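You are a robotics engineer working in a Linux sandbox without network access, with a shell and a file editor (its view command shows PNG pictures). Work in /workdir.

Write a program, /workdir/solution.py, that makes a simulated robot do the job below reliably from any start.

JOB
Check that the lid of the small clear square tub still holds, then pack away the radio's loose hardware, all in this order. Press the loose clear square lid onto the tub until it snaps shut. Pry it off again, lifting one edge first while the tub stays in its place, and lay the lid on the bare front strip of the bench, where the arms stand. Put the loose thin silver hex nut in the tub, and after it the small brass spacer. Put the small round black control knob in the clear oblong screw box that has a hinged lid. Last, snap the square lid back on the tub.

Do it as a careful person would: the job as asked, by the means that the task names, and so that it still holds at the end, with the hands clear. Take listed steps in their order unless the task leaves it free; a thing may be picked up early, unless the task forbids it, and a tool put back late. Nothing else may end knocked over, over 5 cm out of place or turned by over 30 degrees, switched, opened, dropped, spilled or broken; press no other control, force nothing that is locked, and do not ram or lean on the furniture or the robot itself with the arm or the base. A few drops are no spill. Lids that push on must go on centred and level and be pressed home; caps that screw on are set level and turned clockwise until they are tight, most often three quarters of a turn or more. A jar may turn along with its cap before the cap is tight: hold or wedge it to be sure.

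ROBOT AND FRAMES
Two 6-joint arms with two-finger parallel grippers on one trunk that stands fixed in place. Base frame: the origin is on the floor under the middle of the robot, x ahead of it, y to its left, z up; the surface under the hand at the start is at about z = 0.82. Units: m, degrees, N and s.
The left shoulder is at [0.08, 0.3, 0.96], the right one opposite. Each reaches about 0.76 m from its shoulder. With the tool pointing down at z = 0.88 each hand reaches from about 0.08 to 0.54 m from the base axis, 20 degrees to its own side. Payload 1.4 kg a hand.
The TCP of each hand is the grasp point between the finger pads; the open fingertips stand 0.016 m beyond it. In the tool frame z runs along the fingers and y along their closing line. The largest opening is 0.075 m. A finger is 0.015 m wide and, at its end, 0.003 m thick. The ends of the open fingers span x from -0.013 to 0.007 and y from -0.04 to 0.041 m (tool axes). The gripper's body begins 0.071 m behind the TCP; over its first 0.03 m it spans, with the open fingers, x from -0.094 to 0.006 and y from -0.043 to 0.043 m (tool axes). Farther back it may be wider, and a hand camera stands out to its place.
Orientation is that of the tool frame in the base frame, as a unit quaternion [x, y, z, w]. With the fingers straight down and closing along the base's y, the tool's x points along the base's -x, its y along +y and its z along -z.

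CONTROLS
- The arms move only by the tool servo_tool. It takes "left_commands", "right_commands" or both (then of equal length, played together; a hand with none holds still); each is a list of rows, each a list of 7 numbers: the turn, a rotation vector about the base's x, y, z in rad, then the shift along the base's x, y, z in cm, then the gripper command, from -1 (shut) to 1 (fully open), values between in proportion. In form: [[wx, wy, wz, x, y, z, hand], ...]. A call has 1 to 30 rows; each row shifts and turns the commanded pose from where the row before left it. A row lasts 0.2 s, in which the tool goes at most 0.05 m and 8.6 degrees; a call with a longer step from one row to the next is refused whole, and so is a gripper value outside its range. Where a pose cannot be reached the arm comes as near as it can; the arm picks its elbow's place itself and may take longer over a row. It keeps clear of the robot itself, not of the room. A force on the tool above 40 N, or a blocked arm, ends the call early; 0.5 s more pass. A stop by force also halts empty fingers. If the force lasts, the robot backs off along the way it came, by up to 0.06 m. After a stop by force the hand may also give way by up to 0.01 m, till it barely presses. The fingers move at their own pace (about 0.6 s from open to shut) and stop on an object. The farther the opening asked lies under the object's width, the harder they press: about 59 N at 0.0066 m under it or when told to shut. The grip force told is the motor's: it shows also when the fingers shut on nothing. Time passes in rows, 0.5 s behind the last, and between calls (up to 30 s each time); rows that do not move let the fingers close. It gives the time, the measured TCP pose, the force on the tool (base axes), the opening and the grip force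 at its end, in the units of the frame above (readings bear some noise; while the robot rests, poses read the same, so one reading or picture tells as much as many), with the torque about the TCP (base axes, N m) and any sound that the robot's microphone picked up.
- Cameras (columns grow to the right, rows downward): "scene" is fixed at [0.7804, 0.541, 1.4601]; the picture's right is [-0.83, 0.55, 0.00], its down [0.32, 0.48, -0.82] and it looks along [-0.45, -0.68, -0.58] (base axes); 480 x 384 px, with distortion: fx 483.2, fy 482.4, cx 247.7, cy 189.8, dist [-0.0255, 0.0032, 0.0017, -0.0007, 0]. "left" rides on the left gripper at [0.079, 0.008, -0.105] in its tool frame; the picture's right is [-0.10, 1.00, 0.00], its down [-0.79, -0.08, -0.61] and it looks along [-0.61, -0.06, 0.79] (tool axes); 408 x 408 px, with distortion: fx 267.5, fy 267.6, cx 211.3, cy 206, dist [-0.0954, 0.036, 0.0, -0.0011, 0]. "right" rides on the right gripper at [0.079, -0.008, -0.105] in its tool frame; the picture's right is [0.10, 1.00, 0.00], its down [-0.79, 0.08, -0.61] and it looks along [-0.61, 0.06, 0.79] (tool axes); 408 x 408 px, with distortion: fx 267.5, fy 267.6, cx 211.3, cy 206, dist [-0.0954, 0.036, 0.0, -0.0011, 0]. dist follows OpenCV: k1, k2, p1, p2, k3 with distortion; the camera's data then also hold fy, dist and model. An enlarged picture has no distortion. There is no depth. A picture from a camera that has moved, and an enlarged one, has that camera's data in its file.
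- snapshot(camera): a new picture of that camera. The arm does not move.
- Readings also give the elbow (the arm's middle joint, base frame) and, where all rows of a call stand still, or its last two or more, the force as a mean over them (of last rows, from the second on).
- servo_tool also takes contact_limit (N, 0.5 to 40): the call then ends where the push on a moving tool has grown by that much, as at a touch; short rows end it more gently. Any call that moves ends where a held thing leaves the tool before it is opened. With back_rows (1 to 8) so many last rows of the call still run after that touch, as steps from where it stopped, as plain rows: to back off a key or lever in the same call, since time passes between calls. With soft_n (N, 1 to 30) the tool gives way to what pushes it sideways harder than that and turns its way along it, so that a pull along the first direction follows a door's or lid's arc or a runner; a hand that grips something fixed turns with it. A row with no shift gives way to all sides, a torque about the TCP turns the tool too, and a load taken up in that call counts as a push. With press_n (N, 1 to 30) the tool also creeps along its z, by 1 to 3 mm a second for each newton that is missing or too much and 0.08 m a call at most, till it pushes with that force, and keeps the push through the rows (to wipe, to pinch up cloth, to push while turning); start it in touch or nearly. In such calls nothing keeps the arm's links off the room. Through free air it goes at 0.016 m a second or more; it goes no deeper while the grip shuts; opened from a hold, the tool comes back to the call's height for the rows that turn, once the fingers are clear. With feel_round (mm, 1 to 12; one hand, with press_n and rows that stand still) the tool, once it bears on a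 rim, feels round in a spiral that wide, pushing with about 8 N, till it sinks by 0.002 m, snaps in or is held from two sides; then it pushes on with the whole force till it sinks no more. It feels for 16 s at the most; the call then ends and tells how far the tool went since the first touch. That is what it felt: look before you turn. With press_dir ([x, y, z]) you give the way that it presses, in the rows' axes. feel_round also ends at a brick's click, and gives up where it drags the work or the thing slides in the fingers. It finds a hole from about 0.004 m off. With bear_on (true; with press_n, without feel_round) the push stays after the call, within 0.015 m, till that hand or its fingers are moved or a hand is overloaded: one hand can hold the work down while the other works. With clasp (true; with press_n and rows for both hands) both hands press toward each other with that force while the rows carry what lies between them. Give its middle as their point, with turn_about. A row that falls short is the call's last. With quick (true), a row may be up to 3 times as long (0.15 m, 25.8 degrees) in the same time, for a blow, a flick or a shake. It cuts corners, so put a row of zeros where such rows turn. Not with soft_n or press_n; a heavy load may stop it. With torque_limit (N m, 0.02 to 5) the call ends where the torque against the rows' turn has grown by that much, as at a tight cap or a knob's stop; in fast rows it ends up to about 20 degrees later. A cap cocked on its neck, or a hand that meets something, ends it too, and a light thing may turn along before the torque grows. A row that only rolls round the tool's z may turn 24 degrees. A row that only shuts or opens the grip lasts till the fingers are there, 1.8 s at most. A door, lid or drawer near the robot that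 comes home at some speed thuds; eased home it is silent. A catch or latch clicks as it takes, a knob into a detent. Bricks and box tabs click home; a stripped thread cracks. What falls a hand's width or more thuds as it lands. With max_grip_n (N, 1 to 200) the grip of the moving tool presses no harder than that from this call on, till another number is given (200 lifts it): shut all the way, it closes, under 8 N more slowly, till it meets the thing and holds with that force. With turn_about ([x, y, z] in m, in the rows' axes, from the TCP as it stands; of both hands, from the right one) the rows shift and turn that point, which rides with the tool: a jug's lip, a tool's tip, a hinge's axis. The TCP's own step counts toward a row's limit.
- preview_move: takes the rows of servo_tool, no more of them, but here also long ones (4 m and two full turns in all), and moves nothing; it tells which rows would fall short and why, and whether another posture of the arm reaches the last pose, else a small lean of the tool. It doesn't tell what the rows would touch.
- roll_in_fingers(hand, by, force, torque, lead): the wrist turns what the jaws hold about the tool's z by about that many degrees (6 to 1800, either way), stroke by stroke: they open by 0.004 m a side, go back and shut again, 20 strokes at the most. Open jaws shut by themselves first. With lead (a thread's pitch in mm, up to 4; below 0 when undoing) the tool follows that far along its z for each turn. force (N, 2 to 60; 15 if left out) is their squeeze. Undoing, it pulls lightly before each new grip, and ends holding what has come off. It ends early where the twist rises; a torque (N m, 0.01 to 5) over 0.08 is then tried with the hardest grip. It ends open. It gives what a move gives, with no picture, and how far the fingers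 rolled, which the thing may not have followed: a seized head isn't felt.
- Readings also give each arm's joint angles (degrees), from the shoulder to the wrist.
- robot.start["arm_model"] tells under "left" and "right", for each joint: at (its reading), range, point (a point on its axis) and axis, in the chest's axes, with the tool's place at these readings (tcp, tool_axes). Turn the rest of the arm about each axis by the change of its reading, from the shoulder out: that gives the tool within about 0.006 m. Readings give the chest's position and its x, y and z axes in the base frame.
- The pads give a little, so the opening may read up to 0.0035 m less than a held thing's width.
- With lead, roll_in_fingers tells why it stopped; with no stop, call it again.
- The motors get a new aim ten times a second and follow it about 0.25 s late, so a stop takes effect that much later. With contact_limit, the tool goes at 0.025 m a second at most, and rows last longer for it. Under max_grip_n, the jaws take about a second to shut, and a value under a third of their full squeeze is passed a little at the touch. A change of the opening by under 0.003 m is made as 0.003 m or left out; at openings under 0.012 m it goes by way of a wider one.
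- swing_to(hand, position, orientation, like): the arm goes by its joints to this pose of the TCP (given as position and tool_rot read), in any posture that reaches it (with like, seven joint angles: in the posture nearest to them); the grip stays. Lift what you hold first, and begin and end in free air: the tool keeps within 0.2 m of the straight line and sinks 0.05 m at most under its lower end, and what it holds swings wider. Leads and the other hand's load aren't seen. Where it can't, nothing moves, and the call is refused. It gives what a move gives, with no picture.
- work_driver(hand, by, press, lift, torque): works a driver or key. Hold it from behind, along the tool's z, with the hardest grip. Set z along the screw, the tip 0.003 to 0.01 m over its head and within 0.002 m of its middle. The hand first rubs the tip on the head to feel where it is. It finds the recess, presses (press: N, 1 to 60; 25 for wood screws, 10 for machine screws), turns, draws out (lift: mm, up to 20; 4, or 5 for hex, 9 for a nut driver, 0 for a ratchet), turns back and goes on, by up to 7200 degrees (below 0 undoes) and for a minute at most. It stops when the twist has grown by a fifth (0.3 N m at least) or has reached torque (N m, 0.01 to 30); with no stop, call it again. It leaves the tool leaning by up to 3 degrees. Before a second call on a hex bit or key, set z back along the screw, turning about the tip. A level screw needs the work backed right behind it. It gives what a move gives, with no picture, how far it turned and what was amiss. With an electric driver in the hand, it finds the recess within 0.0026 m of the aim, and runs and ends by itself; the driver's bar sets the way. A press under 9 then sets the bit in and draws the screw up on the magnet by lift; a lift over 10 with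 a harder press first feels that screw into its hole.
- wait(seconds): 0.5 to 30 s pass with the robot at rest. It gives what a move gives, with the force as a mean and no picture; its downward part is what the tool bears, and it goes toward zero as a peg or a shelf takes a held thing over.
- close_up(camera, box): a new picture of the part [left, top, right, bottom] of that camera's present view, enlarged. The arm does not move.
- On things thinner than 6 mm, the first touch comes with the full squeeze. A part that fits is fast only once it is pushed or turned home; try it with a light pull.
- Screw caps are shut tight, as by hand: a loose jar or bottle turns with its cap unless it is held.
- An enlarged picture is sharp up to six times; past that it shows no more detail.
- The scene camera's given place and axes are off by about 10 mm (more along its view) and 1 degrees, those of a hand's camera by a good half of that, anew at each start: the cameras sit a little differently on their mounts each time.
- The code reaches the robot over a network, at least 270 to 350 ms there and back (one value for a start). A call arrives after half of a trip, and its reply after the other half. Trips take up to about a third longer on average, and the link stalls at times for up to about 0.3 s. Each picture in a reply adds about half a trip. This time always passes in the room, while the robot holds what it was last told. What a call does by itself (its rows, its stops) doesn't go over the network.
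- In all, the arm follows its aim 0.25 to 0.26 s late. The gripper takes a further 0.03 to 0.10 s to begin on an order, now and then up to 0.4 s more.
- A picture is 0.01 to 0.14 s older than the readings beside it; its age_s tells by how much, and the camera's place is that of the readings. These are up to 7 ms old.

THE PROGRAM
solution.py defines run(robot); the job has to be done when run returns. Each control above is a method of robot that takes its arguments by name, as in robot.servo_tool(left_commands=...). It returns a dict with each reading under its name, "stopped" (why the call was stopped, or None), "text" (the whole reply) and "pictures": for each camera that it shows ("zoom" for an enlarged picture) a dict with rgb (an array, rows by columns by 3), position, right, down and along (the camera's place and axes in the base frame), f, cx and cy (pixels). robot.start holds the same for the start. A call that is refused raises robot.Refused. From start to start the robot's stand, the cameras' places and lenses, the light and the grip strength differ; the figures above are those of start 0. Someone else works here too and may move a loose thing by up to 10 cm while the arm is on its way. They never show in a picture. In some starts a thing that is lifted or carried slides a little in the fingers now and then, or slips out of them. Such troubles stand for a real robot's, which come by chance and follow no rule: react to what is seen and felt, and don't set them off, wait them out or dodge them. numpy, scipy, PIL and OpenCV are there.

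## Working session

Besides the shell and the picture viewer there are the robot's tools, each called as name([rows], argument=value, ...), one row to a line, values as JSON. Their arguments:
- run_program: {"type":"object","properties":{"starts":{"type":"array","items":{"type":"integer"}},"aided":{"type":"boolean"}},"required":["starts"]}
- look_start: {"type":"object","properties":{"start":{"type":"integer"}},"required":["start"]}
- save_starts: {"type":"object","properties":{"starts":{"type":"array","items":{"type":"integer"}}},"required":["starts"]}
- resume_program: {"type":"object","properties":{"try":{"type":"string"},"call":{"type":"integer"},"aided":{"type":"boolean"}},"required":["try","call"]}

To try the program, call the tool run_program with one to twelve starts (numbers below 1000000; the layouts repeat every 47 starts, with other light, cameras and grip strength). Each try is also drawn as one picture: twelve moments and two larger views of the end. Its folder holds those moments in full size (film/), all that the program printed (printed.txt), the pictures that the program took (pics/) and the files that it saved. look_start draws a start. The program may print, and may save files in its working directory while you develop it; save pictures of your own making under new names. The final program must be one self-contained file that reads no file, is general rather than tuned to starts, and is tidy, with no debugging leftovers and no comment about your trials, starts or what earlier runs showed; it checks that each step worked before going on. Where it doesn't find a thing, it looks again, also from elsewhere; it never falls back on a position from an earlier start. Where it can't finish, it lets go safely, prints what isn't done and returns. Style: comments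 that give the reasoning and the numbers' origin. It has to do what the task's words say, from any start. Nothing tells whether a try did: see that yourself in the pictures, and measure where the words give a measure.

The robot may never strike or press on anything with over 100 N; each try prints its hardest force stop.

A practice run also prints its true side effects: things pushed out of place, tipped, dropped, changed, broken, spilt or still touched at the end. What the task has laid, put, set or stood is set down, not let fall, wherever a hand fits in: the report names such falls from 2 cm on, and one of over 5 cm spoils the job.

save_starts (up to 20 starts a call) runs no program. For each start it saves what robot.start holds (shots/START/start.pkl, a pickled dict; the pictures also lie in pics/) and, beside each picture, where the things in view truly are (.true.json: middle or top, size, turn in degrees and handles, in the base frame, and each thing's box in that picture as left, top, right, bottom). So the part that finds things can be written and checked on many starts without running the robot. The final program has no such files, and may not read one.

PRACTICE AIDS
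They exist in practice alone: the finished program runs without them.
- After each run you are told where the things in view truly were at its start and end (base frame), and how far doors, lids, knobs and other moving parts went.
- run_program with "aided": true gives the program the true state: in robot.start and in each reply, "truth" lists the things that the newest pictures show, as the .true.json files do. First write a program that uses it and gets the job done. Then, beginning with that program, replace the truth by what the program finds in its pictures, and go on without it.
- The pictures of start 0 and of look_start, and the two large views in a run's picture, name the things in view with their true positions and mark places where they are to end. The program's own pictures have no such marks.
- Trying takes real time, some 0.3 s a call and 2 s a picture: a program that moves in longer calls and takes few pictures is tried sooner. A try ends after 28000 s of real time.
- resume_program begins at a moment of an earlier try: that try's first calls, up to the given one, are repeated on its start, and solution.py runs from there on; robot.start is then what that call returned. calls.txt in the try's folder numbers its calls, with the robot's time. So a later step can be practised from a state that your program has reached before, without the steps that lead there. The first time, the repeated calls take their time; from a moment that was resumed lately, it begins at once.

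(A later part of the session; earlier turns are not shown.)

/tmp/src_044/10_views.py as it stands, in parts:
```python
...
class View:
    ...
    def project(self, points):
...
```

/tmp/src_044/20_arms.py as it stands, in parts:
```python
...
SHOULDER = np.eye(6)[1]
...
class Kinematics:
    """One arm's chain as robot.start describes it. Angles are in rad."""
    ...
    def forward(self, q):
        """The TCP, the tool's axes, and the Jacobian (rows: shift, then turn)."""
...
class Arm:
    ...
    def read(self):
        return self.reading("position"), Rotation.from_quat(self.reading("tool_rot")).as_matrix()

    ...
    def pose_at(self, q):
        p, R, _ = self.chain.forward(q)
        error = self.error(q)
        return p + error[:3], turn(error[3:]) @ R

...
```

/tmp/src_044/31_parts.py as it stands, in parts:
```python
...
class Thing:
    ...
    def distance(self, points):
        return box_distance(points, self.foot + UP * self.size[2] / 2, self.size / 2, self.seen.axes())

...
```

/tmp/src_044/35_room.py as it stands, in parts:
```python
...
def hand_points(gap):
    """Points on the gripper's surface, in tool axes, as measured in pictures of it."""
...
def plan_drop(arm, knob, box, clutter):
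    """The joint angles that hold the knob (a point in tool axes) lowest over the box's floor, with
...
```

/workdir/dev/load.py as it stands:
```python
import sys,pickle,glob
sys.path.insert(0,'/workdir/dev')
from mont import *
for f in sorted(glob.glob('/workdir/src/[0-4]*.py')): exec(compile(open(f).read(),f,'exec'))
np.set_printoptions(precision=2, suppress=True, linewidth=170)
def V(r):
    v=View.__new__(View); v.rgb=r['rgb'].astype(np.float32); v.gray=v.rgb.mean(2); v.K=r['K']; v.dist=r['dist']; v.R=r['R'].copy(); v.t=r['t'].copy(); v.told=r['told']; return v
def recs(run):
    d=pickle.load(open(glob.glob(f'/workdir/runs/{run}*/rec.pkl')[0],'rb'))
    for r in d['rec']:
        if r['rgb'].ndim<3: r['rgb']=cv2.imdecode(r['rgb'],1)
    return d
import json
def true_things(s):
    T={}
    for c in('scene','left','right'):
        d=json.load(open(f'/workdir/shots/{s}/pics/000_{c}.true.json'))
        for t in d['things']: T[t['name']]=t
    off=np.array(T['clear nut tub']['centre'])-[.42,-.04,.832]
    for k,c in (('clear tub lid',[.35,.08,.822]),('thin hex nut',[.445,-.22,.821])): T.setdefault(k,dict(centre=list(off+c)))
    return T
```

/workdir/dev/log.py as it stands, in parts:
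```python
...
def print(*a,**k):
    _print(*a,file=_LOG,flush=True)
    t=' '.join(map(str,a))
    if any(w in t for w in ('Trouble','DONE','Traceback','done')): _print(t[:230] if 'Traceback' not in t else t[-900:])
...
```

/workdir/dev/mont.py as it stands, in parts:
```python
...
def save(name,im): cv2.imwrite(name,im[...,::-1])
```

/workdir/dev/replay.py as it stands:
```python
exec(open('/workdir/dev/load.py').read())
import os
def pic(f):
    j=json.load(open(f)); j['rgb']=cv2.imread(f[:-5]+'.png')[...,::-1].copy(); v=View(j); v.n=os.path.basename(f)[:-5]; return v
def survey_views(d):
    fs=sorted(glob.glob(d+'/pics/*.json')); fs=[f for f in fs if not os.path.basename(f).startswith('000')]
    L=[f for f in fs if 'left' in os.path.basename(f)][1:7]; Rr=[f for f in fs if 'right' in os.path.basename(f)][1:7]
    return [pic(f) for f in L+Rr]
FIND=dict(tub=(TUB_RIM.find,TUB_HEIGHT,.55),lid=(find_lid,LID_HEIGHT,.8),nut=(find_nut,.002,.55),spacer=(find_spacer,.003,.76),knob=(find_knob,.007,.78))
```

View /workdir/m0.png

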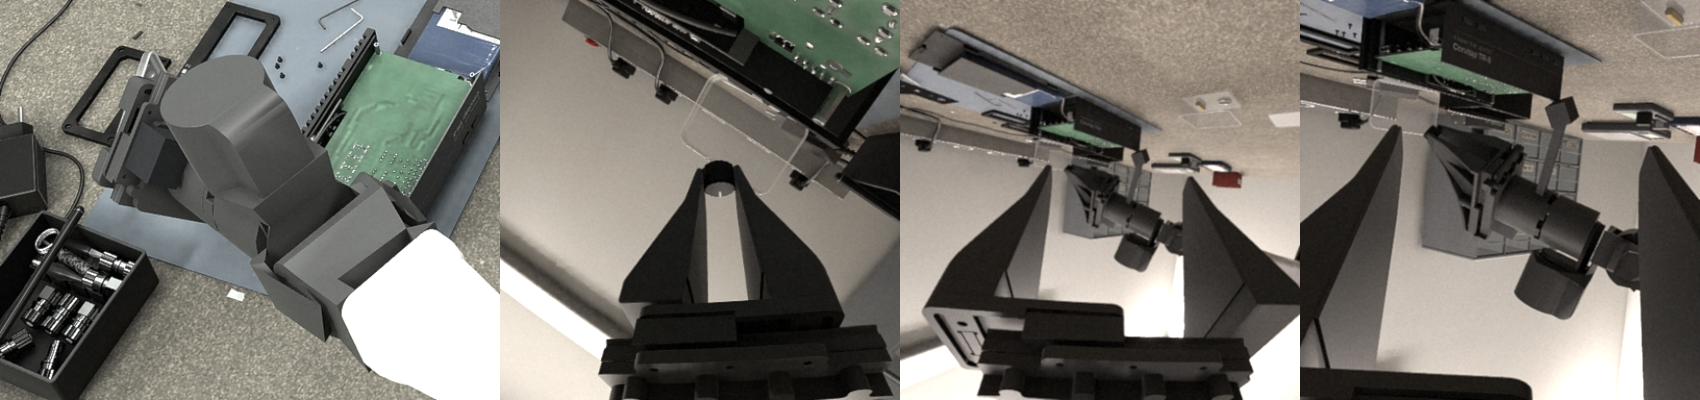

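```bash
cd /workdir && cat > /tmp/t.py <<'EOF'
exec(open('/workdir/dev/replay.py').read())
st=pickle.load(open('/workdir/shots/0/start.pkl','rb'))
ch=Kinematics(st['arm_model']['left'],np.array(st['chest position']))
cam=np.array(list(product((0.072, 0.1), (-0.022, 0, 0.022), (-0.101, -0.129))))
for q in ([21.2,77.7,30,3.7,91.1,39.7],[21.0,77.1,27.4,3.0,90.1,41.9]):
    p,R,_=ch.forward(np.radians(q)); P=p+cam@R.T; print(p*1e3,'cam',(p+R@[.079,.008,-.105])*1e3,P.min(0)*1e3,P.max(0)*1e3)
d='/workdir/runs/047_start577215/pics/'
l=pic(d+'441_left.json'); print('told left camera',l.t*1e3)
v=pic(d+'444_zoom.json'); print(np.linalg.norm(l.t-v.t), v.K[0,0])
p=np.array([0.7487,0.0048,0.9118]); R=Rotation.from_quat([-0.147,0.793,-0.308,0.505]).as_matrix()
im=np.clip(v.rgb*1.6,0,255).astype(np.uint8); im=cv2.resize(im,None,fx=3,fy=3,interpolation=cv2.INTER_CUBIC)
for u in v.project(p+hand_points(.017)@R.T): cv2.circle(im,tuple(int(x*3+1) for x in u),2,(255,0,0),-1)
cv2.circle(im,tuple(int(x*3+1) for x in v.project(l.t)),4,(0,255,0),-1)
im=im[150:900,300:1200][::-1,::-1]
save('/workdir/m0.png',np.ascontiguousarray(im))
print('tool axes in the picture', (v.R.T@R).round(2))
EOF
python3 /tmp/t.py; grep -h "drop plan left" runs/03[369]*/log.txt | awk 'NR%2==0' | sed 's/.*fall/fall/' | cut -c1-110 | head -24
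```

```text
[742.47   8.59 879.56] cam [612.91   9.16 856.21] [580.35 -26.76 831.37] [620.46  31.59 887.69]
[748.98   4.37 912.21] cam [620.72   3.28 882.59] [587.6  -32.51 857.56] [628.51  25.99 913.87]
told left camera [620.4   3.  883. ]
0.4409038557327436 480.9
tool axes in the picture [[ 0.09  0.45 -0.89]
 [-0.73 -0.57 -0.36]
 [-0.67  0.69  0.28]]
fall 15', array([725.8,  47.4, 846. ]), array([19.6, 75.8, 26.2, 21.9, 83.2, -1.2]))
fall 15', array([720.6,   2.2, 845.2]), array([24.1, 76.4, 26.2, 18.5, 87.6,  1.4]))
fall 37', array([766. ,  13.6, 864. ]), array([21.2, 77.6, 30. ,  3. , 91.9, 41.8]))
fall 17', array([662.7, -53.8, 848.4]), array([30.3, 68.9, 41.1, 13.7, 92. , -0.8]))
fall 15', array([718.2,  47.2, 846.2]), array([20.2, 68.1, 42. , 12. , 86.3,  1. ]))
fall 39', array([762.9,   9. , 868.5]), array([ 22.2,  77.3,  30.1,   3.3,  77. , -41.6]))
fall 19', array([707.4,   1.2, 848.9]), array([24.9, 69.3, 40.6,  8.6, 89. ,  0.2]))
fall 27', array([710.4, -51.1, 853.5]), array([ 28.5,  70.5,  42. ,  -0.8,  78.1, -45.1]))
fall 27', array([710.6, -52. , 853.6]), array([ 28.6,  71.6,  40.9,  -0.3,  78.9, -45.4]))
fall 41', array([755.7,   6.5, 869. ]), array([ 21.6,  77.5,  30.1,   2.7,  74.2, -44.6]))
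fall 41', array([755.7,   6.5, 869. ]), array([ 21.6,  77.5,  30.1,   2.7,  74.2, -44.6]))
fall 23', array([720.3,   1.3, 852.5]), array([ 22. ,  70.5,  42.1,   6.4,  68. , -53.9]))
fall 23', array([720.3,   1.4, 852.2]), array([ 22.1,  70.6,  42. ,   6.3,  68.1, -53.6]))
fall 24', array([719.8,  -1.6, 857.6]), array([ 22.2,  70.9,  41.4,   7.5,  70.4, -48.4]))
fall 24', array([719.8,  -2.1, 857.5]), array([ 22.1,  71.4,  40.8,   7.8,  70.5, -48.9]))
```

View /workdir/m0.png

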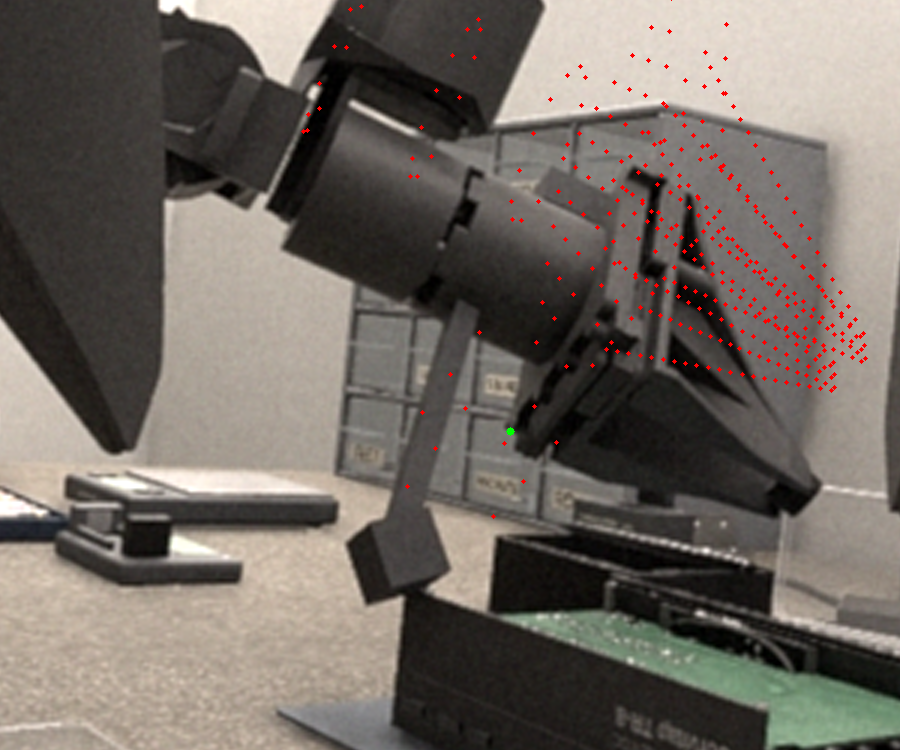

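```bash
cd /workdir && grep -H " sink " runs/03[689]*/log.txt | sed 's/runs.//; s/.log.txt.*sink//' | cut -c1-150; cat > dev/ck.py <<'EOF'
exec(open('/workdir/dev/replay.py').read())
class Rb: start=pickle.load(open('/workdir/shots/0/start.pkl','rb')); Refused=KeyError
class _U(pickle.Unpickler):
    def persistent_load(s,k): return Rb if k=='robot' else Rb.start if k=='readings' else globals()[k[2:]]
    def find_class(s,m,n): return globals()[n] if n in globals() and isinstance(globals()[n],type) and 'numpy' not in m else super().find_class(m,n)
def ck(run,i): return _U(open(glob.glob(f'/workdir/runs/{run}*/s{i}.ck')[0],'rb')).load()[0]
EOF
cat > /tmp/t.py <<'EOF'
exec(open('/workdir/dev/ck.py').read())
cam=np.array(list(product((0.072, 0.1), (-0.022, 0, 0.022), (-0.101, -0.129))))
cube=np.array([.086,.008,-.114])+np.array(list(product((-1,0,1),repeat=3)))*.0105@np.array([[-.1,1,0],[-.79,-.08,-.61],[-.61,-.06,.79]])
for run in ('046','036_start20','036_start13','039_start34','036_start22'):
    job=ck(run,5); arm=job.arms[0]; q,fall=plan_drop(arm,np.array([.001,0,.013]),job.box,job.clutter)
    def gaps(q):
        p,R=arm.pose_at(q); return [job.clutter.distance(P@R.T+p).min()*1e3 for P in (cam,cube)]
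    print(run,job.box.foot*1e3,np.degrees(q),round(fall*1e3))
    for de in (0,-2.5): print('   elbow',de,[np.round(gaps(q-SHOULDER*np.radians(a)+np.eye(6)[2]*np.radians(de))).tolist() for a in (0,1,2,3,4,5)])
EOF
python3 /tmp/t.py
```

```text
036_start13 [ 4.2 -0.5 -1.7] [-0.1 -0.8  0.1] q [21.2 79.8 26.4  3.6 92.1 41.6] slack [-0.2 -0.6  3.2  0.1 -0.5 -0.1]
036_start20 [0.7 0.5 0.9] [-0.2 -0.1  0.4] q [30.2 68.8 41.3 13.4 92.3 -0.4] slack [-0.1  1.1 -0.6  0.7  0.1 -0.1]
036_start21 [-0.4 -1.  -1.8] [-0.1  0.2 -0.1] q [ 16.8  67.   42.3  14.9  71.  -46. ] slack [ 0.   1.2 -0.6  0.7  0.2 -0.3]
036_start22 [ 0.8  0.1 -0.2] [0.1 0.  0.1] q [20.1 68.7 41.1 12.3 87.1  1.1] slack [-0.1  0.5  0.3  0.1  0.1  0.3]
036_start23 [-1.4 -0.1  0.1] [0.  0.5 0.2] q [22.4 77.1 30.1  4.6 96.8 41.4] slack [ 0.1  0.7 -0.5  0.7  0.1  0. ]
036_start29 [ 1.3 -0.9  2.9] [-0.1 -0.3  0.1] q [25.2 70.9 36.9 11.2 90.7  1. ] slack [ 0.2  0.3  0.5 -0.   0.1  0.2]
038_start25 [0.3 1.1 1.5] [0.1 0.3 0.3] q [29.  68.4 41.2 12.  85.5  1.2] slack [ 0.   1.1 -0.2 -0.   0.1  0. ]
038_start27 [ 1.8 -0.   2.9] [-0.3 -0.5  0.2] q [21.8 68.4 41.8 11.8 91.3 -2.3] slack [-0.   0.9 -0.2  0.6  0.2  0.1]
039_start26 [ 5.1 -2.6  5.6] [-0.8 -1.7  0. ] q [ 28.7  71.9  40.8  -2.3  80.1 -45. ] slack [0.1 2.8 0.7 1.8 0.5 0.4]
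039_start28 [ 0.1 -0.7 -1. ] [0.2 0.1 0.1] q [ 21.5  77.6  30.    3.1  73.2 -45.2] slack [-0.   0.3 -0.5  0.2 -0.  -0.2]
039_start32 [0.1 0.3 0.1] [ 0.3  0.2 -0.2] q [ 22.2  70.9  40.9   7.6  68.8 -53.9] slack [ 0.2  0.6  0.6 -0.4  0.7 -0. ]
039_start34 [ 0.4 -0.1  1.5] [ 0.1 -0.   0.2] q [ 22.   70.9  41.5   7.4  70.3 -49.2] slack [ 0.2  1.  -0.4  0.1  0.5  0.2]Traceback (most recent call last):
  File "/tmp/t.py", line 5, in <module>
    job=ck(run,5); arm=job.arms[0]; q,fall=plan_drop(arm,np.array([.001,0,.013]),job.box,job.clutter)
  File "<string>", line 6, in ck
  File "<string>", line 5, in find_class
AttributeError: Can't get attribute 'Refused' on <module '__main__' from '/tmp/t.py'>
```

```bash
cd /workdir && ls && cat mk.sh && wc -l src/*.py && cat src/40_job.py
```

```text
__pycache__
base0.py
dev
m0.png
m1.png
mk.sh
o9.txt
pics
runs
shots
solution.py
src
start0
tab.py
#!/bin/bash
# mk.sh [dev settings]  -> dev build;   mk.sh final -> clean build
cd /workdir
if [ "$1" = final ]; then cat src/[0-4]*.py > solution.py; else cat src/[0-4]*.py dev/log.py > solution.py; echo "$1" >> solution.py; fi
python3 -m py_compile solution.py
  226 src/10_views.py
  356 src/20_arms.py
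  145 src/30_things.py
  168 src/31_parts.py
  102 src/35_room.py
  662 src/40_job.py
 1659 total


# ------------------------------------------------------------------ the job

# Where the left hand looks from (x, y, lean), 0.13 m over the bench; the right hand mirrors them.
# Together they see all that the hands can reach, and each shares speckle with its neighbours.
LOOKOUTS = [(0.36, 0.28, 0), (0.29, 0.27, 0), (0.29, 0.10, 0), (0.40, 0.10, 10), (0.48, 0.11, 22), (0.47, 0.27, 15)]
HOVER = 0.045                # of the fingertips over the bench: above the tub, with the bench in clear view
SHUT_HEIGHT = 0.0252         # of the tub with its lid snapped on; a loose lid lies 3 mm higher
TRIES = 4                    # of each step


def lookouts(arm):
    return [(np.array([x, y * arm.side, 0.95]), tool_axes(0, lean)) for x, y, lean in LOOKOUTS]


def hover(point, R, height=HOVER):
    """A TCP over a point, and a little past it so that the fingers do not hide what lies there."""
    return pinch(point + UP * height + np.cross(R[:, 1], UP) * 0.015, R)


def pry_grips(shut, along, edge):
    """The poses of the hand that lifts the lid's edge towards `edge`, and of the one that holds the tub.

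    They come from the two ends of `along`, leaning 45 degrees, which leaves 9 mm between their
    bodies. The lifter's tips end 2 mm under the lid's skirt. The lid overhangs the tub, so the holder
    is rolled by 14 degrees: one pad takes the wall low down under the edge that is to rise, the
    other the opposite side at the lid's height, 8 mm from its tip."""
    corner = np.array([TIP_HALF, 0, TIP])
    lifter = tool_axes(heading(-along), 45)
    holder = turn(np.cross(UP, edge) * np.radians(14)) @ tool_axes(heading(along), 45)
    low, high = edge * 0.03 + UP * 0.0025, -edge * 0.0315 + UP * 0.0245
    middle = low - holder[:, 1] * ((low - high) @ holder[:, 1]) / 2
    return ((shut.foot + along * 0.021 + UP * 0.0185 - lifter @ corner, lifter),
            (shut.foot - along * 0.016 + middle - holder @ corner, holder))


class Load:
    """A thing in a hand: where its foot is and how it is turned, in tool axes."""

    def __init__(self, thing, arm, foot, axes):
        p, R = arm.pose()
        self.thing, self.foot, self.axes = thing, R.T @ (foot - p), R.T @ axes

    def pose_for(self, foot, yaw):
        """The tool's pose that has the thing level at this place."""
        R = about("z", yaw) @ self.axes.T
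        return foot - R @ self.foot, R

    def points(self):
        """Points on its underside, in tool axes."""
        shares = np.array(list(product((-0.5, 0, 0.5), (-0.5, 0, 0.5), [0])))
        return self.foot + shares * self.thing.size @ self.axes.T


class Job:
    """The steps of the job, with what is known of the bench and the things on it."""

    def __init__(self, link):
        self.link, self.bench = link, BenchMap()
        self.arms = [Arm(name, link, self.bench) for name in ("left", "right")]
        self.parked = {arm: False for arm in self.arms}
        square = range(0, 360, 90)
        self.tub = Thing("tub", (0.06, 0.06, TUB_HEIGHT), TUB_HEIGHT, TUB_RIM.find, 0.55)
        self.shut = Thing("shut tub", (0.063, 0.063, SHUT_HEIGHT), SHUT_HEIGHT, find_lid, 0.65)
        self.lid = Thing("lid", (0.063, 0.063, LID_HEIGHT), LID_HEIGHT, find_lid, 0.8, [(a, 0.063) for a in square])
        # The nut sits steadily with two corners to the pads. Taken otherwise, it turns so and may tip.
        self.nut = Thing("nut", (0.016, 0.016, 0.002), 0.002, find_nut, 0.55,
                         [(a, 0.014) for a in range(30, 360, 60)])
        self.spacer = Thing("spacer", (0.02, 0.006, 0.006), 0.003, find_spacer, 0.76,
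                            [(a, 0.02 if a % 180 else 0.006) for a in square])
        self.knob = Thing("knob", (0.017, 0.017, 0.014), 0.007, find_knob, 0.78,
                          [(a, 0.017) for a in range(0, 360, 20)])
        self.box = Thing("screw box", (0.081, 0.057, BOX_HEIGHT), BOX_HEIGHT, BOX_RIM.find, 0.5)
        self.loose = [self.tub, self.lid, self.nut, self.spacer, self.knob]
        self.clutter = self.scene = self.behind = self.front = None
        self.taken = []                              # places on the tub's floor, in its own axes
        self.misses = 0                              # presses in a row that have not snapped the lid on

    @property
    def snapped(self):
        """The lid is heard to snap as it goes home, and to pop as it comes off."""
        return self.link.heard.rfind("snap") > self.link.heard.rfind("pop")

    # ---- looking

    def survey(self):
        """Map the bench, learn how the arms' readings err, and find everything."""
        shots = []
        for arm in self.arms:
            arm.grip(OPEN)
            for number, pose in enumerate(lookouts(arm)):
                self.go(arm, arm.reach(*pose))
                if number == 0:
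                    arm.calibrate_camera()
                shots.append((arm, pose, arm.snapshot(), arm.joints(), *arm.read()))
            self.park(arm)
        views = [shot[2] for shot in shots]
        self.bench.build(views)
        shots = [shot for shot in shots if any(frame.view is shot[2] for frame in self.bench.frames)]
        views = [shot[2] for shot in shots]
        self.learn_from(shots)
        self.mend_scale(shots)
        self.learn_from(shots)
        self.park(*self.arms)
        self.locate_scene_camera()
        for thing in self.loose:
            if not thing.accept(max((thing.spot(view) for view in views), key=lambda seen: seen.score)):
                self.find(thing)
        self.behind = [self.scene_view([0.7, y, BENCH]) for y in (0, -0.18, 0.18)]
        if not self.box.accept(max((self.box.spot(view) for view in self.behind), key=lambda seen: seen.score)):
            self.find(self.box)
        self.clutter = Clutter(views + self.behind + [self.scene], self.loose)
        self.front = np.percentile(self.bench.shared[:, 0], 0.5)

    def mend_scale(self, shots):
        """The map's scale comes from the readings, to 2 %, and that would put the lid 4 mm off the tub.
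        The size of the tub in a sharp picture mends it, or else that of the lid."""
        for thing in (self.tub, self.lid):
            sights = [(thing.spot(view), arm, pose) for arm, pose, view, *_ in shots]
            for seen, arm, pose in sorted(sights, key=lambda sight: -sight[0].score)[:2]:
                self.travel(arm, arm.reach(*pose))
                view = arm.look()
                seen = thing.spot(arm.zoom(view, seen.centre, 0.05), seen.centre, 0.01)
                if view.located and seen.score > thing.sure + 0.1:
                    factor = 1 - seen.rise[2] / (view.t[2] - thing.level)
                    return self.bench.rescale(factor, np.r_[seen.centre[:2], BENCH])

    def learn_from(self, shots):
        for arm in self.arms:
            arm.errors = []
        for arm, _, *sight in shots:
            arm.learn(*sight)

    def locate_scene_camera(self):
        self.scene = View(self.link.call("snapshot", camera="scene")["pictures"]["scene"])
        for y in (0, -0.12, 0.12):
            view = zoom(self.link, "scene", self.scene, np.array([0.45, y, BENCH]), 0.1)
            if self.bench.locate(view):
                self.scene.R, self.scene.t = view.R, view.t
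                return

    def scene_view(self, centre, radius=0.13):
        return zoom(self.link, "scene", self.scene, np.array(centre), radius)

    def watch(self, arm, thing):
        """Look for a thing with a hand's camera: closely where it was, else all over the picture."""
        view = arm.look()
        if thing.seen:
            close = arm.zoom(view, thing.seen.centre, thing.size[0] * 0.65 + 0.015)
            if thing.accept(thing.spot_again(close, 0.015)):
                if not view.located:                 # then its size tells the camera's height
                    arm.rest[:3] -= thing.seen.rise
                return True
        return thing.accept(thing.spot(view))

    def find(self, thing):
        """Look for a thing with the scene camera: where it was, then all over the bench with the arms
        out of the way. Then from the lookouts, and from beside them, since the fingers hide much."""
        if thing.seen and thing.accept(thing.spot(self.scene_view(thing.foot), thing.foot)):
            return
        self.park(*self.arms)
        if thing.seen and thing.accept(thing.spot_again(self.scene_view(thing.foot), 0.13)):
            return
        for centre in np.array(list(product((0.36, 0.56), (0, -0.2, 0.2), [BENCH]))):
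            if thing.accept(thing.spot(self.scene_view(centre), centre)):
                return
        places = [(arm, p, R) for arm in self.arms for p, R in lookouts(arm)]
        if thing.seen:
            places.sort(key=lambda place: np.linalg.norm(place[1] - thing.foot))
        for shift, (arm, p, R) in product((0, 0.04), places):
            self.travel(arm, arm.reach_towards(p + [shift, -shift * arm.side, 0], R))
            if self.watch(arm, thing):
                return
        raise Lost(f"the {thing.name} is nowhere to be seen")

    def still_there(self, arm, thing):
        """Look at a thing from above it; if it has gone elsewhere, find it, and say no."""
        before = thing.seen
        if not self.watch(arm, thing):
            self.find(thing)
            return False
        return np.linalg.norm(thing.seen.centre - before.centre) < 0.012

    # ---- moving

    def clearance(self, points, skip=()):
        held = [arm.load.thing for arm in self.arms if arm.load]
        distances = [thing.distance(points) for thing in self.loose if thing.seen and thing not in [*skip, *held]]
        return np.min(distances + [self.clutter.distance(points) if self.clutter else points[:, 2] - BENCH - 0.05])

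    def rate(self, arm, p, R, gap, skip=()):
        """How good a pose is for work: up to 1 each for room in the joints and about the hand."""
        room = arm.room(p, R)
        if room > 2:
            room = min(room, arm.room(hover(p, R), R))
        if room <= 2:
            return -np.inf
        free = self.clearance(hand_points(gap) @ R.T + p, skip)
        # Leaning by over 50 degrees, the hand's camera comes down to the fingertips' level.
        return min(room / 20, 1) + min(free / 0.012, 1) - max(lean_of(R) - 50, 0) / 5

    def go(self, arm, goal):
        self.parked[arm] = False
        arm.drive(goal, pace=0.03)

    def travel(self, arm, goal, alone=True):
        """Go up, across at the lowest height that clears everything, and down to a posture."""
        if alone:
            self.park(*(other for other in self.arms if other is not arm))
        body = np.r_[hand_points(arm.gap()), arm.load.points() if arm.load else np.zeros((0, 3))]

        def body_at(q):
            p, R = arm.pose_at(q)
            return p + body @ R.T

        ends = arm.joints(), goal
        for height in (0.035, 0.05, 0.07, 0.1):
            rises = [max(0, BENCH + height - body_at(q)[:, 2].min()) for q in ends]
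            over = [arm.raised(q, rise) for q, rise in zip(ends, rises)]
            swept = np.concatenate([body_at(q) for q in np.linspace(*over, 15)])
            if min(self.clearance(swept), swept[:, 2].min() - BENCH - 0.01) > 0.01:
                break
        if rises[0] > 0.001:
            arm.drive(over[0], pace=0.015)
        self.go(arm, over[1])
        if rises[1] > 0.001:
            arm.drive(goal, pace=0.015)
        self.check_load(arm)

    def park(self, *arms):
        """Out of the other arm's way and out of the scene camera's sight of the work."""
        for arm in arms:
            if not self.parked[arm]:
                self.travel(arm, arm.reach(np.array([0.3, 0.36 * arm.side, 0.95]), tool_axes()), alone=False)
                self.parked[arm] = True

    # ---- holding

    def check_load(self, arm):
        if arm.load and arm.gap() < arm.load.thing.size[1] * 0.9 - 0.003:
            raise Failed(f"the {arm.load.thing.name} has slipped out of the fingers")

    def release(self, arm, opening):
        """Open the fingers; the thing is then taken to lie under them."""
        if arm.load:
            p, R = arm.pose()
            thing, place = arm.load.thing, p + R @ arm.load.foot
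            thing.seen = Seen([*place[:2], thing.level], heading(R @ arm.load.axes[:, 0]))
        arm.load = None
        arm.grip(min(opening, OPEN))

    def choose_grip(self, thing, leans, goals):
        """The arm, the hand's axes and the width that serve best both here and at one of the goals."""
        options = []
        for arm, lean in product(self.arms, leans):
            there = goals(arm, lean)
            for angle, width in thing.grips if there > -np.inf else ():
                R = thing.seen.tilt @ tool_axes(thing.seen.yaw + angle, lean)
                here = self.rate(arm, pinch(thing.foot, R), R, min(width + 0.014, OPEN), [thing])
                # Among equals: the lean named first, the narrower grip, the nearer arm.
                liking = -0.012 * abs(lean - leans[0]) - 5 * width + 0.3 * arm.side * thing.foot[1]
                options.append((here + there + liking, arm, angle, lean, width))
        if not options or max(option[0] for option in options) == -np.inf:
            raise Failed(f"no hand can take the {thing.name} and bring it to its place")
        return max(options, key=lambda option: option[0])[1:]

    def pick(self, thing, leans, goals, above=-0.005, force=20):
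        """Take a thing from the bench with the fingertips this far above it. A command below the bench
        presses them on it with 2 N or so, which a flat thing needs. Returns the arm."""
        for number in range(TRIES):
            arm, angle, lean, width = self.choose_grip(thing, leans, goals)
            yaw = thing.seen.yaw + angle
            arm.grip(OPEN)
            R = tool_axes(yaw, min(lean, 30))        # leaning more, the camera would look along the bench
            self.travel(arm, arm.reach_towards(hover(thing.foot, R), R))
            # What the hand's camera cannot make out is at last taken where the scene camera shows it.
            if number == TRIES - 1 or self.still_there(arm, thing):
                break
        if thing is not self.lid and self.tub.holds(thing.foot):
            raise Failed(f"the {thing.name} lies in the tub")
        R = thing.seen.tilt @ tool_axes(nearest_angle(thing.seen.yaw + angle, yaw, 360 / len(thing.grips)), lean)
        arm.grip(min(width + 0.014, OPEN))
        near = pinch(thing.foot + UP * max(above, 0.004), R)
< truncated lines 312-410 >
....foot) @ axes
            free = 0.029 - np.abs(points[points[:, 2] < TUB_HEIGHT + 0.003, :2]).max()
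            apart = min(np.linalg.norm(np.subtract(offset, other)) for other in self.taken or [(0, 0)])
            options.append((3 * min(free, 0.006) + apart, p))
        return max(options, key=lambda option: option[0])[1]

    def close_tub(self):
        """Take the lid and press it on the tub till it snaps."""
        if not self.snapped:
            arm = self.take_lid(self.lid_rating)
            for _ in range(3):
                # Two misses point to an error of sight, which would repeat: then try 1 mm aside, all round.
                self.press_on(arm, about("z", 135 * self.misses)[:, 0] * 0.001 * (self.misses > 1))
                self.misses = 0 if self.snapped else self.misses + 1
                if self.snapped:
                    break
            else:
                raise Failed("the lid does not snap on")
            self.release(arm, OPEN)
            R = arm.pose()[1]
            arm.move(hover(self.tub.foot + UP * TUB_HEIGHT, R, 0.035), R)
            self.still_there(arm, self.shut)

    def measure_lid(self, arm):
        """Bring the lid's pose in the hand up to date. Returns the close picture, or None if it cannot."""
        view = arm.look()
        (p, R), load = arm.pose(), arm.load
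        axes = R @ load.axes
        top = p + R @ load.foot + axes[:, 2] * LID_HEIGHT
        close = arm.zoom(view, top, 0.052)
        fit = fit_tilted_lid(close, top, axes, R[:, 1])
        if fit:
            arm.load = Load(self.lid, arm, fit[0] - fit[1][:, 2] * LID_HEIGHT, fit[1])
        return fit and close

    def press_on(self, arm, aside):
        """Centre the held lid over the tub and press."""
        def above(height):
            return arm.load.pose_for(self.tub.foot + aside + UP * (TUB_HEIGHT + height),
                                     nearest_angle(self.tub.seen.yaw, yaw, 90))

        def rating(yaw):
            return self.rate(arm, *arm.load.pose_for(self.tub.foot + UP * TUB_HEIGHT, yaw), OPEN, [self.tub])

        for _ in range(TRIES):
            yaw = max(self.tub.seen.yaw + np.arange(0, 360, 90), key=rating)
            p, R = above(0.025)
            self.travel(arm, arm.reach(p + np.cross(R[:, 1], UP) * 0.015, R))
            if self.still_there(arm, self.tub):
                break
        else:
            raise Failed("the tub cannot be made out from close by")
        # From here the tub's rim shows through the lid, so one picture measures both.
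        for height in (0.012, 0.02):
            arm.move(*above(height), pace=0.01)
            close = self.measure_lid(arm)
            if close:
                break
        else:
            raise Failed("the lid sits askew in the fingers")
        seen = self.tub.spot(close, self.tub.foot, 0.004)
        if seen.score > 0.7:
            self.tub.seen = seen
        self.shut.seen = Seen(self.tub.foot + UP * SHUT_HEIGHT, self.tub.seen.yaw)
        arm.move(*above(0.003), pace=0.004)
        arm.settle(*above(0.002))
        arm.settle(*above(-0.0005), high=0.001)
        # It takes 11 to 16 N; a lid that has not snapped at 24 N stands on the rim.
        with suppress(Failed):                       # the robot may end the push itself, as blocked
            for _ in range(6):
                home = self.snapped                  # one more push after the snap seats all round
                play({arm: arm.winding(-UP * 4, self.tub.foot + UP * TUB_HEIGHT)})
                if home or arm.pose()[0][2] < above(-0.022)[0][2]:
                    break
        play({arm: arm.unwinding()})

    def open_tub(self):
        """Pry the lid off and lay it on the front strip."""
        self.lay_down(self.pry() if self.snapped else self.take_lid(lambda arm, lean: 0))
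        self.find(self.lid)
        if self.lid.foot[0] > self.front + 0.15 or self.tub.distance(self.lid.foot) < 0.035:
            raise Failed("the lid does not lie on the front strip")

    def plan_pry(self):
        """Which hand lifts and which holds, the heading from the holder to the lifter, and the side of it
        on which the lid's edge rises."""
        options = []
        for yaw, side, arms in product(nearest_angle(self.shut.seen.yaw, 90, 90) + np.array([0, 180]), (-1, 1),
                                       (self.arms, self.arms[::-1])):
            along, edge = self.pry_axes(yaw, side)
            grips = pry_grips(self.shut, along, edge)
            score = min(self.rate(arm, *pose, OPEN, [self.tub, self.lid]) for arm, pose in zip(arms, grips))
            score += 0.05 * arms[0].side + 0.02 * self.swing_angle(arms[0], *grips[0], edge)
            options.append((score, *arms, yaw, side))
        best = max(options, key=lambda option: option[0])
        if best[0] == -np.inf:
            raise Failed("the two hands cannot both reach the tub")
        return best[1:]

    def pry_axes(self, yaw, side):
        along, edge, _ = about("z", nearest_angle(self.shut.seen.yaw, yaw, 90)).T
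        return along, edge * side

    def swung(self, p, R, edge, degrees, rise):
        """The lifter's pose with the lid swung up about its far edge, and risen along its own normal."""
        hinge, spin = self.shut.foot + UP * TUB_HEIGHT - edge * 0.03, turn(np.cross(edge, UP) * np.radians(degrees))
        return hinge + spin @ (p - hinge + UP * rise), spin @ R

    def swing_angle(self, lifter, p, R, edge):
        """How far the lid can be swung up: 18 degrees, or less where the arm's reach ends before."""
        return next((degrees for degrees in (18, 14, 10, 6, 3)
                     if lifter.room(*self.swung(p, R, edge, degrees, 0.028)) > 10), 0)

    def take_hold(self, lifter, holder, yaw, side):
        """Close one hand on the lid and the other on the tub."""
        poses = []
        for number, arm in enumerate((lifter, holder)):
            # Leaning as for its grip, a hand's camera would look along the bench, not at it.
            p, R = pry_grips(self.shut, *self.pry_axes(yaw, side))[number]
            ahead = np.cross(R[:, 1], UP)
            self.travel(arm, arm.reach_towards(p + UP * 0.055 - ahead * 0.005, tool_axes(heading(ahead), 25)),
                        alone=arm is lifter)
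            there = self.still_there(arm, self.shut)
            self.tub.seen = Seen(self.shut.foot + UP * TUB_HEIGHT, self.shut.seen.yaw)
            if not there:
                raise Failed("the tub has been moved")
            # Each hand goes by its own sight of the lid, and waits where the other has room to look.
            p, R = pry_grips(self.shut, *self.pry_axes(yaw, side))[number]
            poses.append((p, R))
            arm.drive(arm.reach_towards(p + UP * 0.05 - ahead * (0.06 if arm is lifter else 0.03), R))
            arm.look()
        for arm, (p, R) in zip((lifter, holder), poses):
            arm.move(p - R[:, 2] * 0.025, R)
            arm.move(p, R, pace=0.008)
            arm.settle(p, R, flat=0.001, high=0.001, degrees=1)
        # The lifter shuts first: the holder's slanted grip would tip a tub that stands free.
        lifter.grip(0.0, max_grip_n=200)
        holder.grip(0.0, max_grip_n=35)
        if min(lifter.gap(), holder.gap()) < 0.055:
            raise Failed("the fingers have not caught the tub")

    def pry(self):
        """One hand holds the tub while the other rolls the lid up about one edge. Returns the latter."""
        lifter, holder, yaw, side = self.plan_pry()
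        self.take_hold(lifter, holder, yaw, side)
        load = Load(self.lid, lifter, self.shut.foot + UP * (SHUT_HEIGHT - LID_HEIGHT), self.shut.seen.axes())
        edge = self.pry_axes(yaw, side)[1]
        rim, axis = self.shut.foot + UP * TUB_HEIGHT + edge * 0.03, np.cross(edge, UP)
        # Equal and opposite twists leave the tub where it is. The lid lets go at about 1.2 N m;
        # if it has not at 1.4, its edge is pulled as well.
        for step in range(10):
            pull, twist = (UP * 3, axis * 0.05) if step > 6 else (UP * 0, axis * 0.2)
            with suppress(Failed):                   # the robot may end the call, as blocked, just as the lid pops
                play({holder: holder.winding(-pull, rim, -twist), lifter: lifter.winding(pull, rim, twist)})
            if not self.snapped:
                break
            if min(lifter.gap(), holder.gap()) < 0.057:
                raise Failed("the fingers have slid off the tub")
        else:
            raise Failed("the lid does not come off")
        lifter.load = load
        # While both unwind, the lid swings up about the edge that is still on the rim.
        p, R = lifter.pose()
        angle = self.swing_angle(lifter, p, R, edge)
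        swing = [lifter.reach(*self.swung(p, R, edge, angle * share, 0.003 * share)) - lifter.joints()
                 for share in ramp(1, 6)]
        play({holder: holder.unwinding(), lifter: lifter.unwinding() + swing})
        # The holder's upper pad leans over that edge, so it leaves first. Then the lid rises along
        # its own normal, which takes its skirt and the finger beside it away from the wall.
        holder.grip(OPEN)
        here, axes = holder.pose()
        holder.move(here - axes[:, 2] * 0.04, axes, pace=0.01)
        lifter.move(*self.swung(p, R, edge, angle, 0.028), pace=0.007)
        return lifter

    def pack(self, part):
        """Put a small part on the tub's floor."""
        # One that has slipped out of the fingers near the tub may be in it already.
        nearer = self.arms[0] if self.tub.foot[1] > 0 else self.arms[1]
        if self.tub.distance(part.foot) > 0.02 or not self.seen_in_tub(nearer, part, 20):
            arm = self.pick(part, (10, 0, 20, 30, 40), lambda arm, lean: self.way_into_tub(arm, lean)[0])
            lean, opening = lean_of(arm.pose()[1]), max(arm.gap() + 0.007, 0.013)
            R = self.over_tub(arm, lean)
            p = self.place_in_tub(R, opening)
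            arm.move(p + UP * 0.03, R)
            arm.settle(p + UP * 0.03, R, flat=0.002, high=0.004, degrees=2)
            arm.move(p, R, pace=0.006, once=True)
            arm.settle(p, R, flat=0.003, high=0.002, degrees=2, tries=3)
            self.check_load(arm)
            self.release(arm, opening)
            arm.move(p + UP * HOVER, R, pace=0.01)
            if not self.seen_in_tub(arm, part, lean):
                raise Failed(f"the {part.name} has not landed in the tub")
        self.taken.append(((part.foot - self.tub.foot) @ self.tub.seen.axes())[:2])
        self.loose.remove(part)

    def knob_in_box(self):
        """Look whether the knob lies in the screw box; if not, find it."""
        self.park(*self.arms)
        place = self.box.foot + UP * 0.009
        before = min(self.behind, key=lambda view: np.linalg.norm(view.ground() - place))
        seen = find_newcomer(before, self.scene_view(place, 0.07), place, 0.05)
        if not (self.box.holds(seen.centre) and self.knob.accept(seen)):
            try:
                self.find(self.knob)
            except Lost:
                # Only the scene camera sees into the box, and glare on the open lid can blind it.
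                if not self.box.holds(self.knob.foot):
                    raise
                print("The knob cannot be made out in the screw box, but was let go there and shows nowhere else.")
        return self.box.holds(self.knob.foot)

    def pack_knob(self):
        """Put the knob in the screw box, from as low as the hand can get."""
        knob, box = self.knob, self.box
        if box.distance(knob.foot) > 0.03 or not self.knob_in_box():
            # Held by its upper part, it stands out beyond the tips, which adds to the reach.
            # If only the wrong hand reaches the knob, it lays it on the front strip for the other one.
            falls = {arm: plan_drop(arm, np.array([0.002, 0, 0.013]), box, self.clutter)[1] for arm in self.arms}
            arm = self.pick(knob, (25, 15, 35, 45), lambda arm, lean: -20 * min(falls[arm], 0.2), above=0.004)
            for _ in range(TRIES):
                goal, fall = plan_drop(arm, arm.load.foot + arm.load.axes[:, 2] * 0.007, box, self.clutter)
                if fall > 0.048:
                    raise Failed("the screw box is out of reach")
                # A long move may end 3 mm too far out, where the robot's own solver goes astray. So the
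                # elbow stays bent till the hand is 0.11 m over its goal.
                self.travel(arm, goal - SHOULDER * np.radians(9) + BEND * np.radians(16))
                before = box.foot
                self.find(box)
                if np.linalg.norm(box.foot - before) < 0.005:
                    break
            else:
                raise Failed("the screw box does not stay in its place")
            arm.drive(goal - SHOULDER * np.radians(7) + BEND * np.radians(5), pace=0.008, once=True)
            arm.drive(goal - SHOULDER * np.radians(2), pace=0.008, once=True)
            arm.sink(goal)
            self.check_load(arm)
            if arm.pose()[0][2] - arm.pose_at(goal)[0][2] + fall > 0.05:
                raise Failed("the hand does not get low enough over the screw box")
            self.release(arm, 0.027)
            arm.drive(arm.joints() - SHOULDER * np.radians(9) + BEND * np.radians(6), pace=0.01, once=True)
            if not self.knob_in_box():
                raise Failed("the knob has not landed in the screw box")
        self.loose.remove(knob)

    def steps(self):
        return [("look over the bench", self.survey),
                ("snap the lid on the tub", self.close_tub),
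                ("pry the lid off and lay it on the front strip", self.open_tub),
                ("put the nut in the tub", lambda: self.pack(self.nut)),
                ("put the spacer in the tub", lambda: self.pack(self.spacer)),
                ("put the knob in the screw box", self.pack_knob),
                ("snap the lid back on the tub", self.close_tub)]

    def attempt(self, name, step):
        """Do a step, beginning anew after each mishap. Tells whether it got done."""
        for _ in range(TRIES):
            try:
                step()
                return True
            except self.link.troubles as trouble:
                print(f"Trouble while trying to {name}: {trouble}.")
                self.come_to_rest()
        return False

    def come_to_rest(self):
        for _ in range(2):                           # a thing may slip while it is being laid down
            try:
                return self.let_go()
            except self.link.troubles as trouble:
                print(f"Trouble while letting go: {trouble}.")


def run(robot):
    job = Job(Link(robot))
    steps = job.steps()
    while steps and job.attempt(*steps[0]):
        steps.pop(0)
    job.come_to_rest()
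    print("Not done: " + "; ".join(name for name, _ in steps) + "." if steps else "All done.")
```

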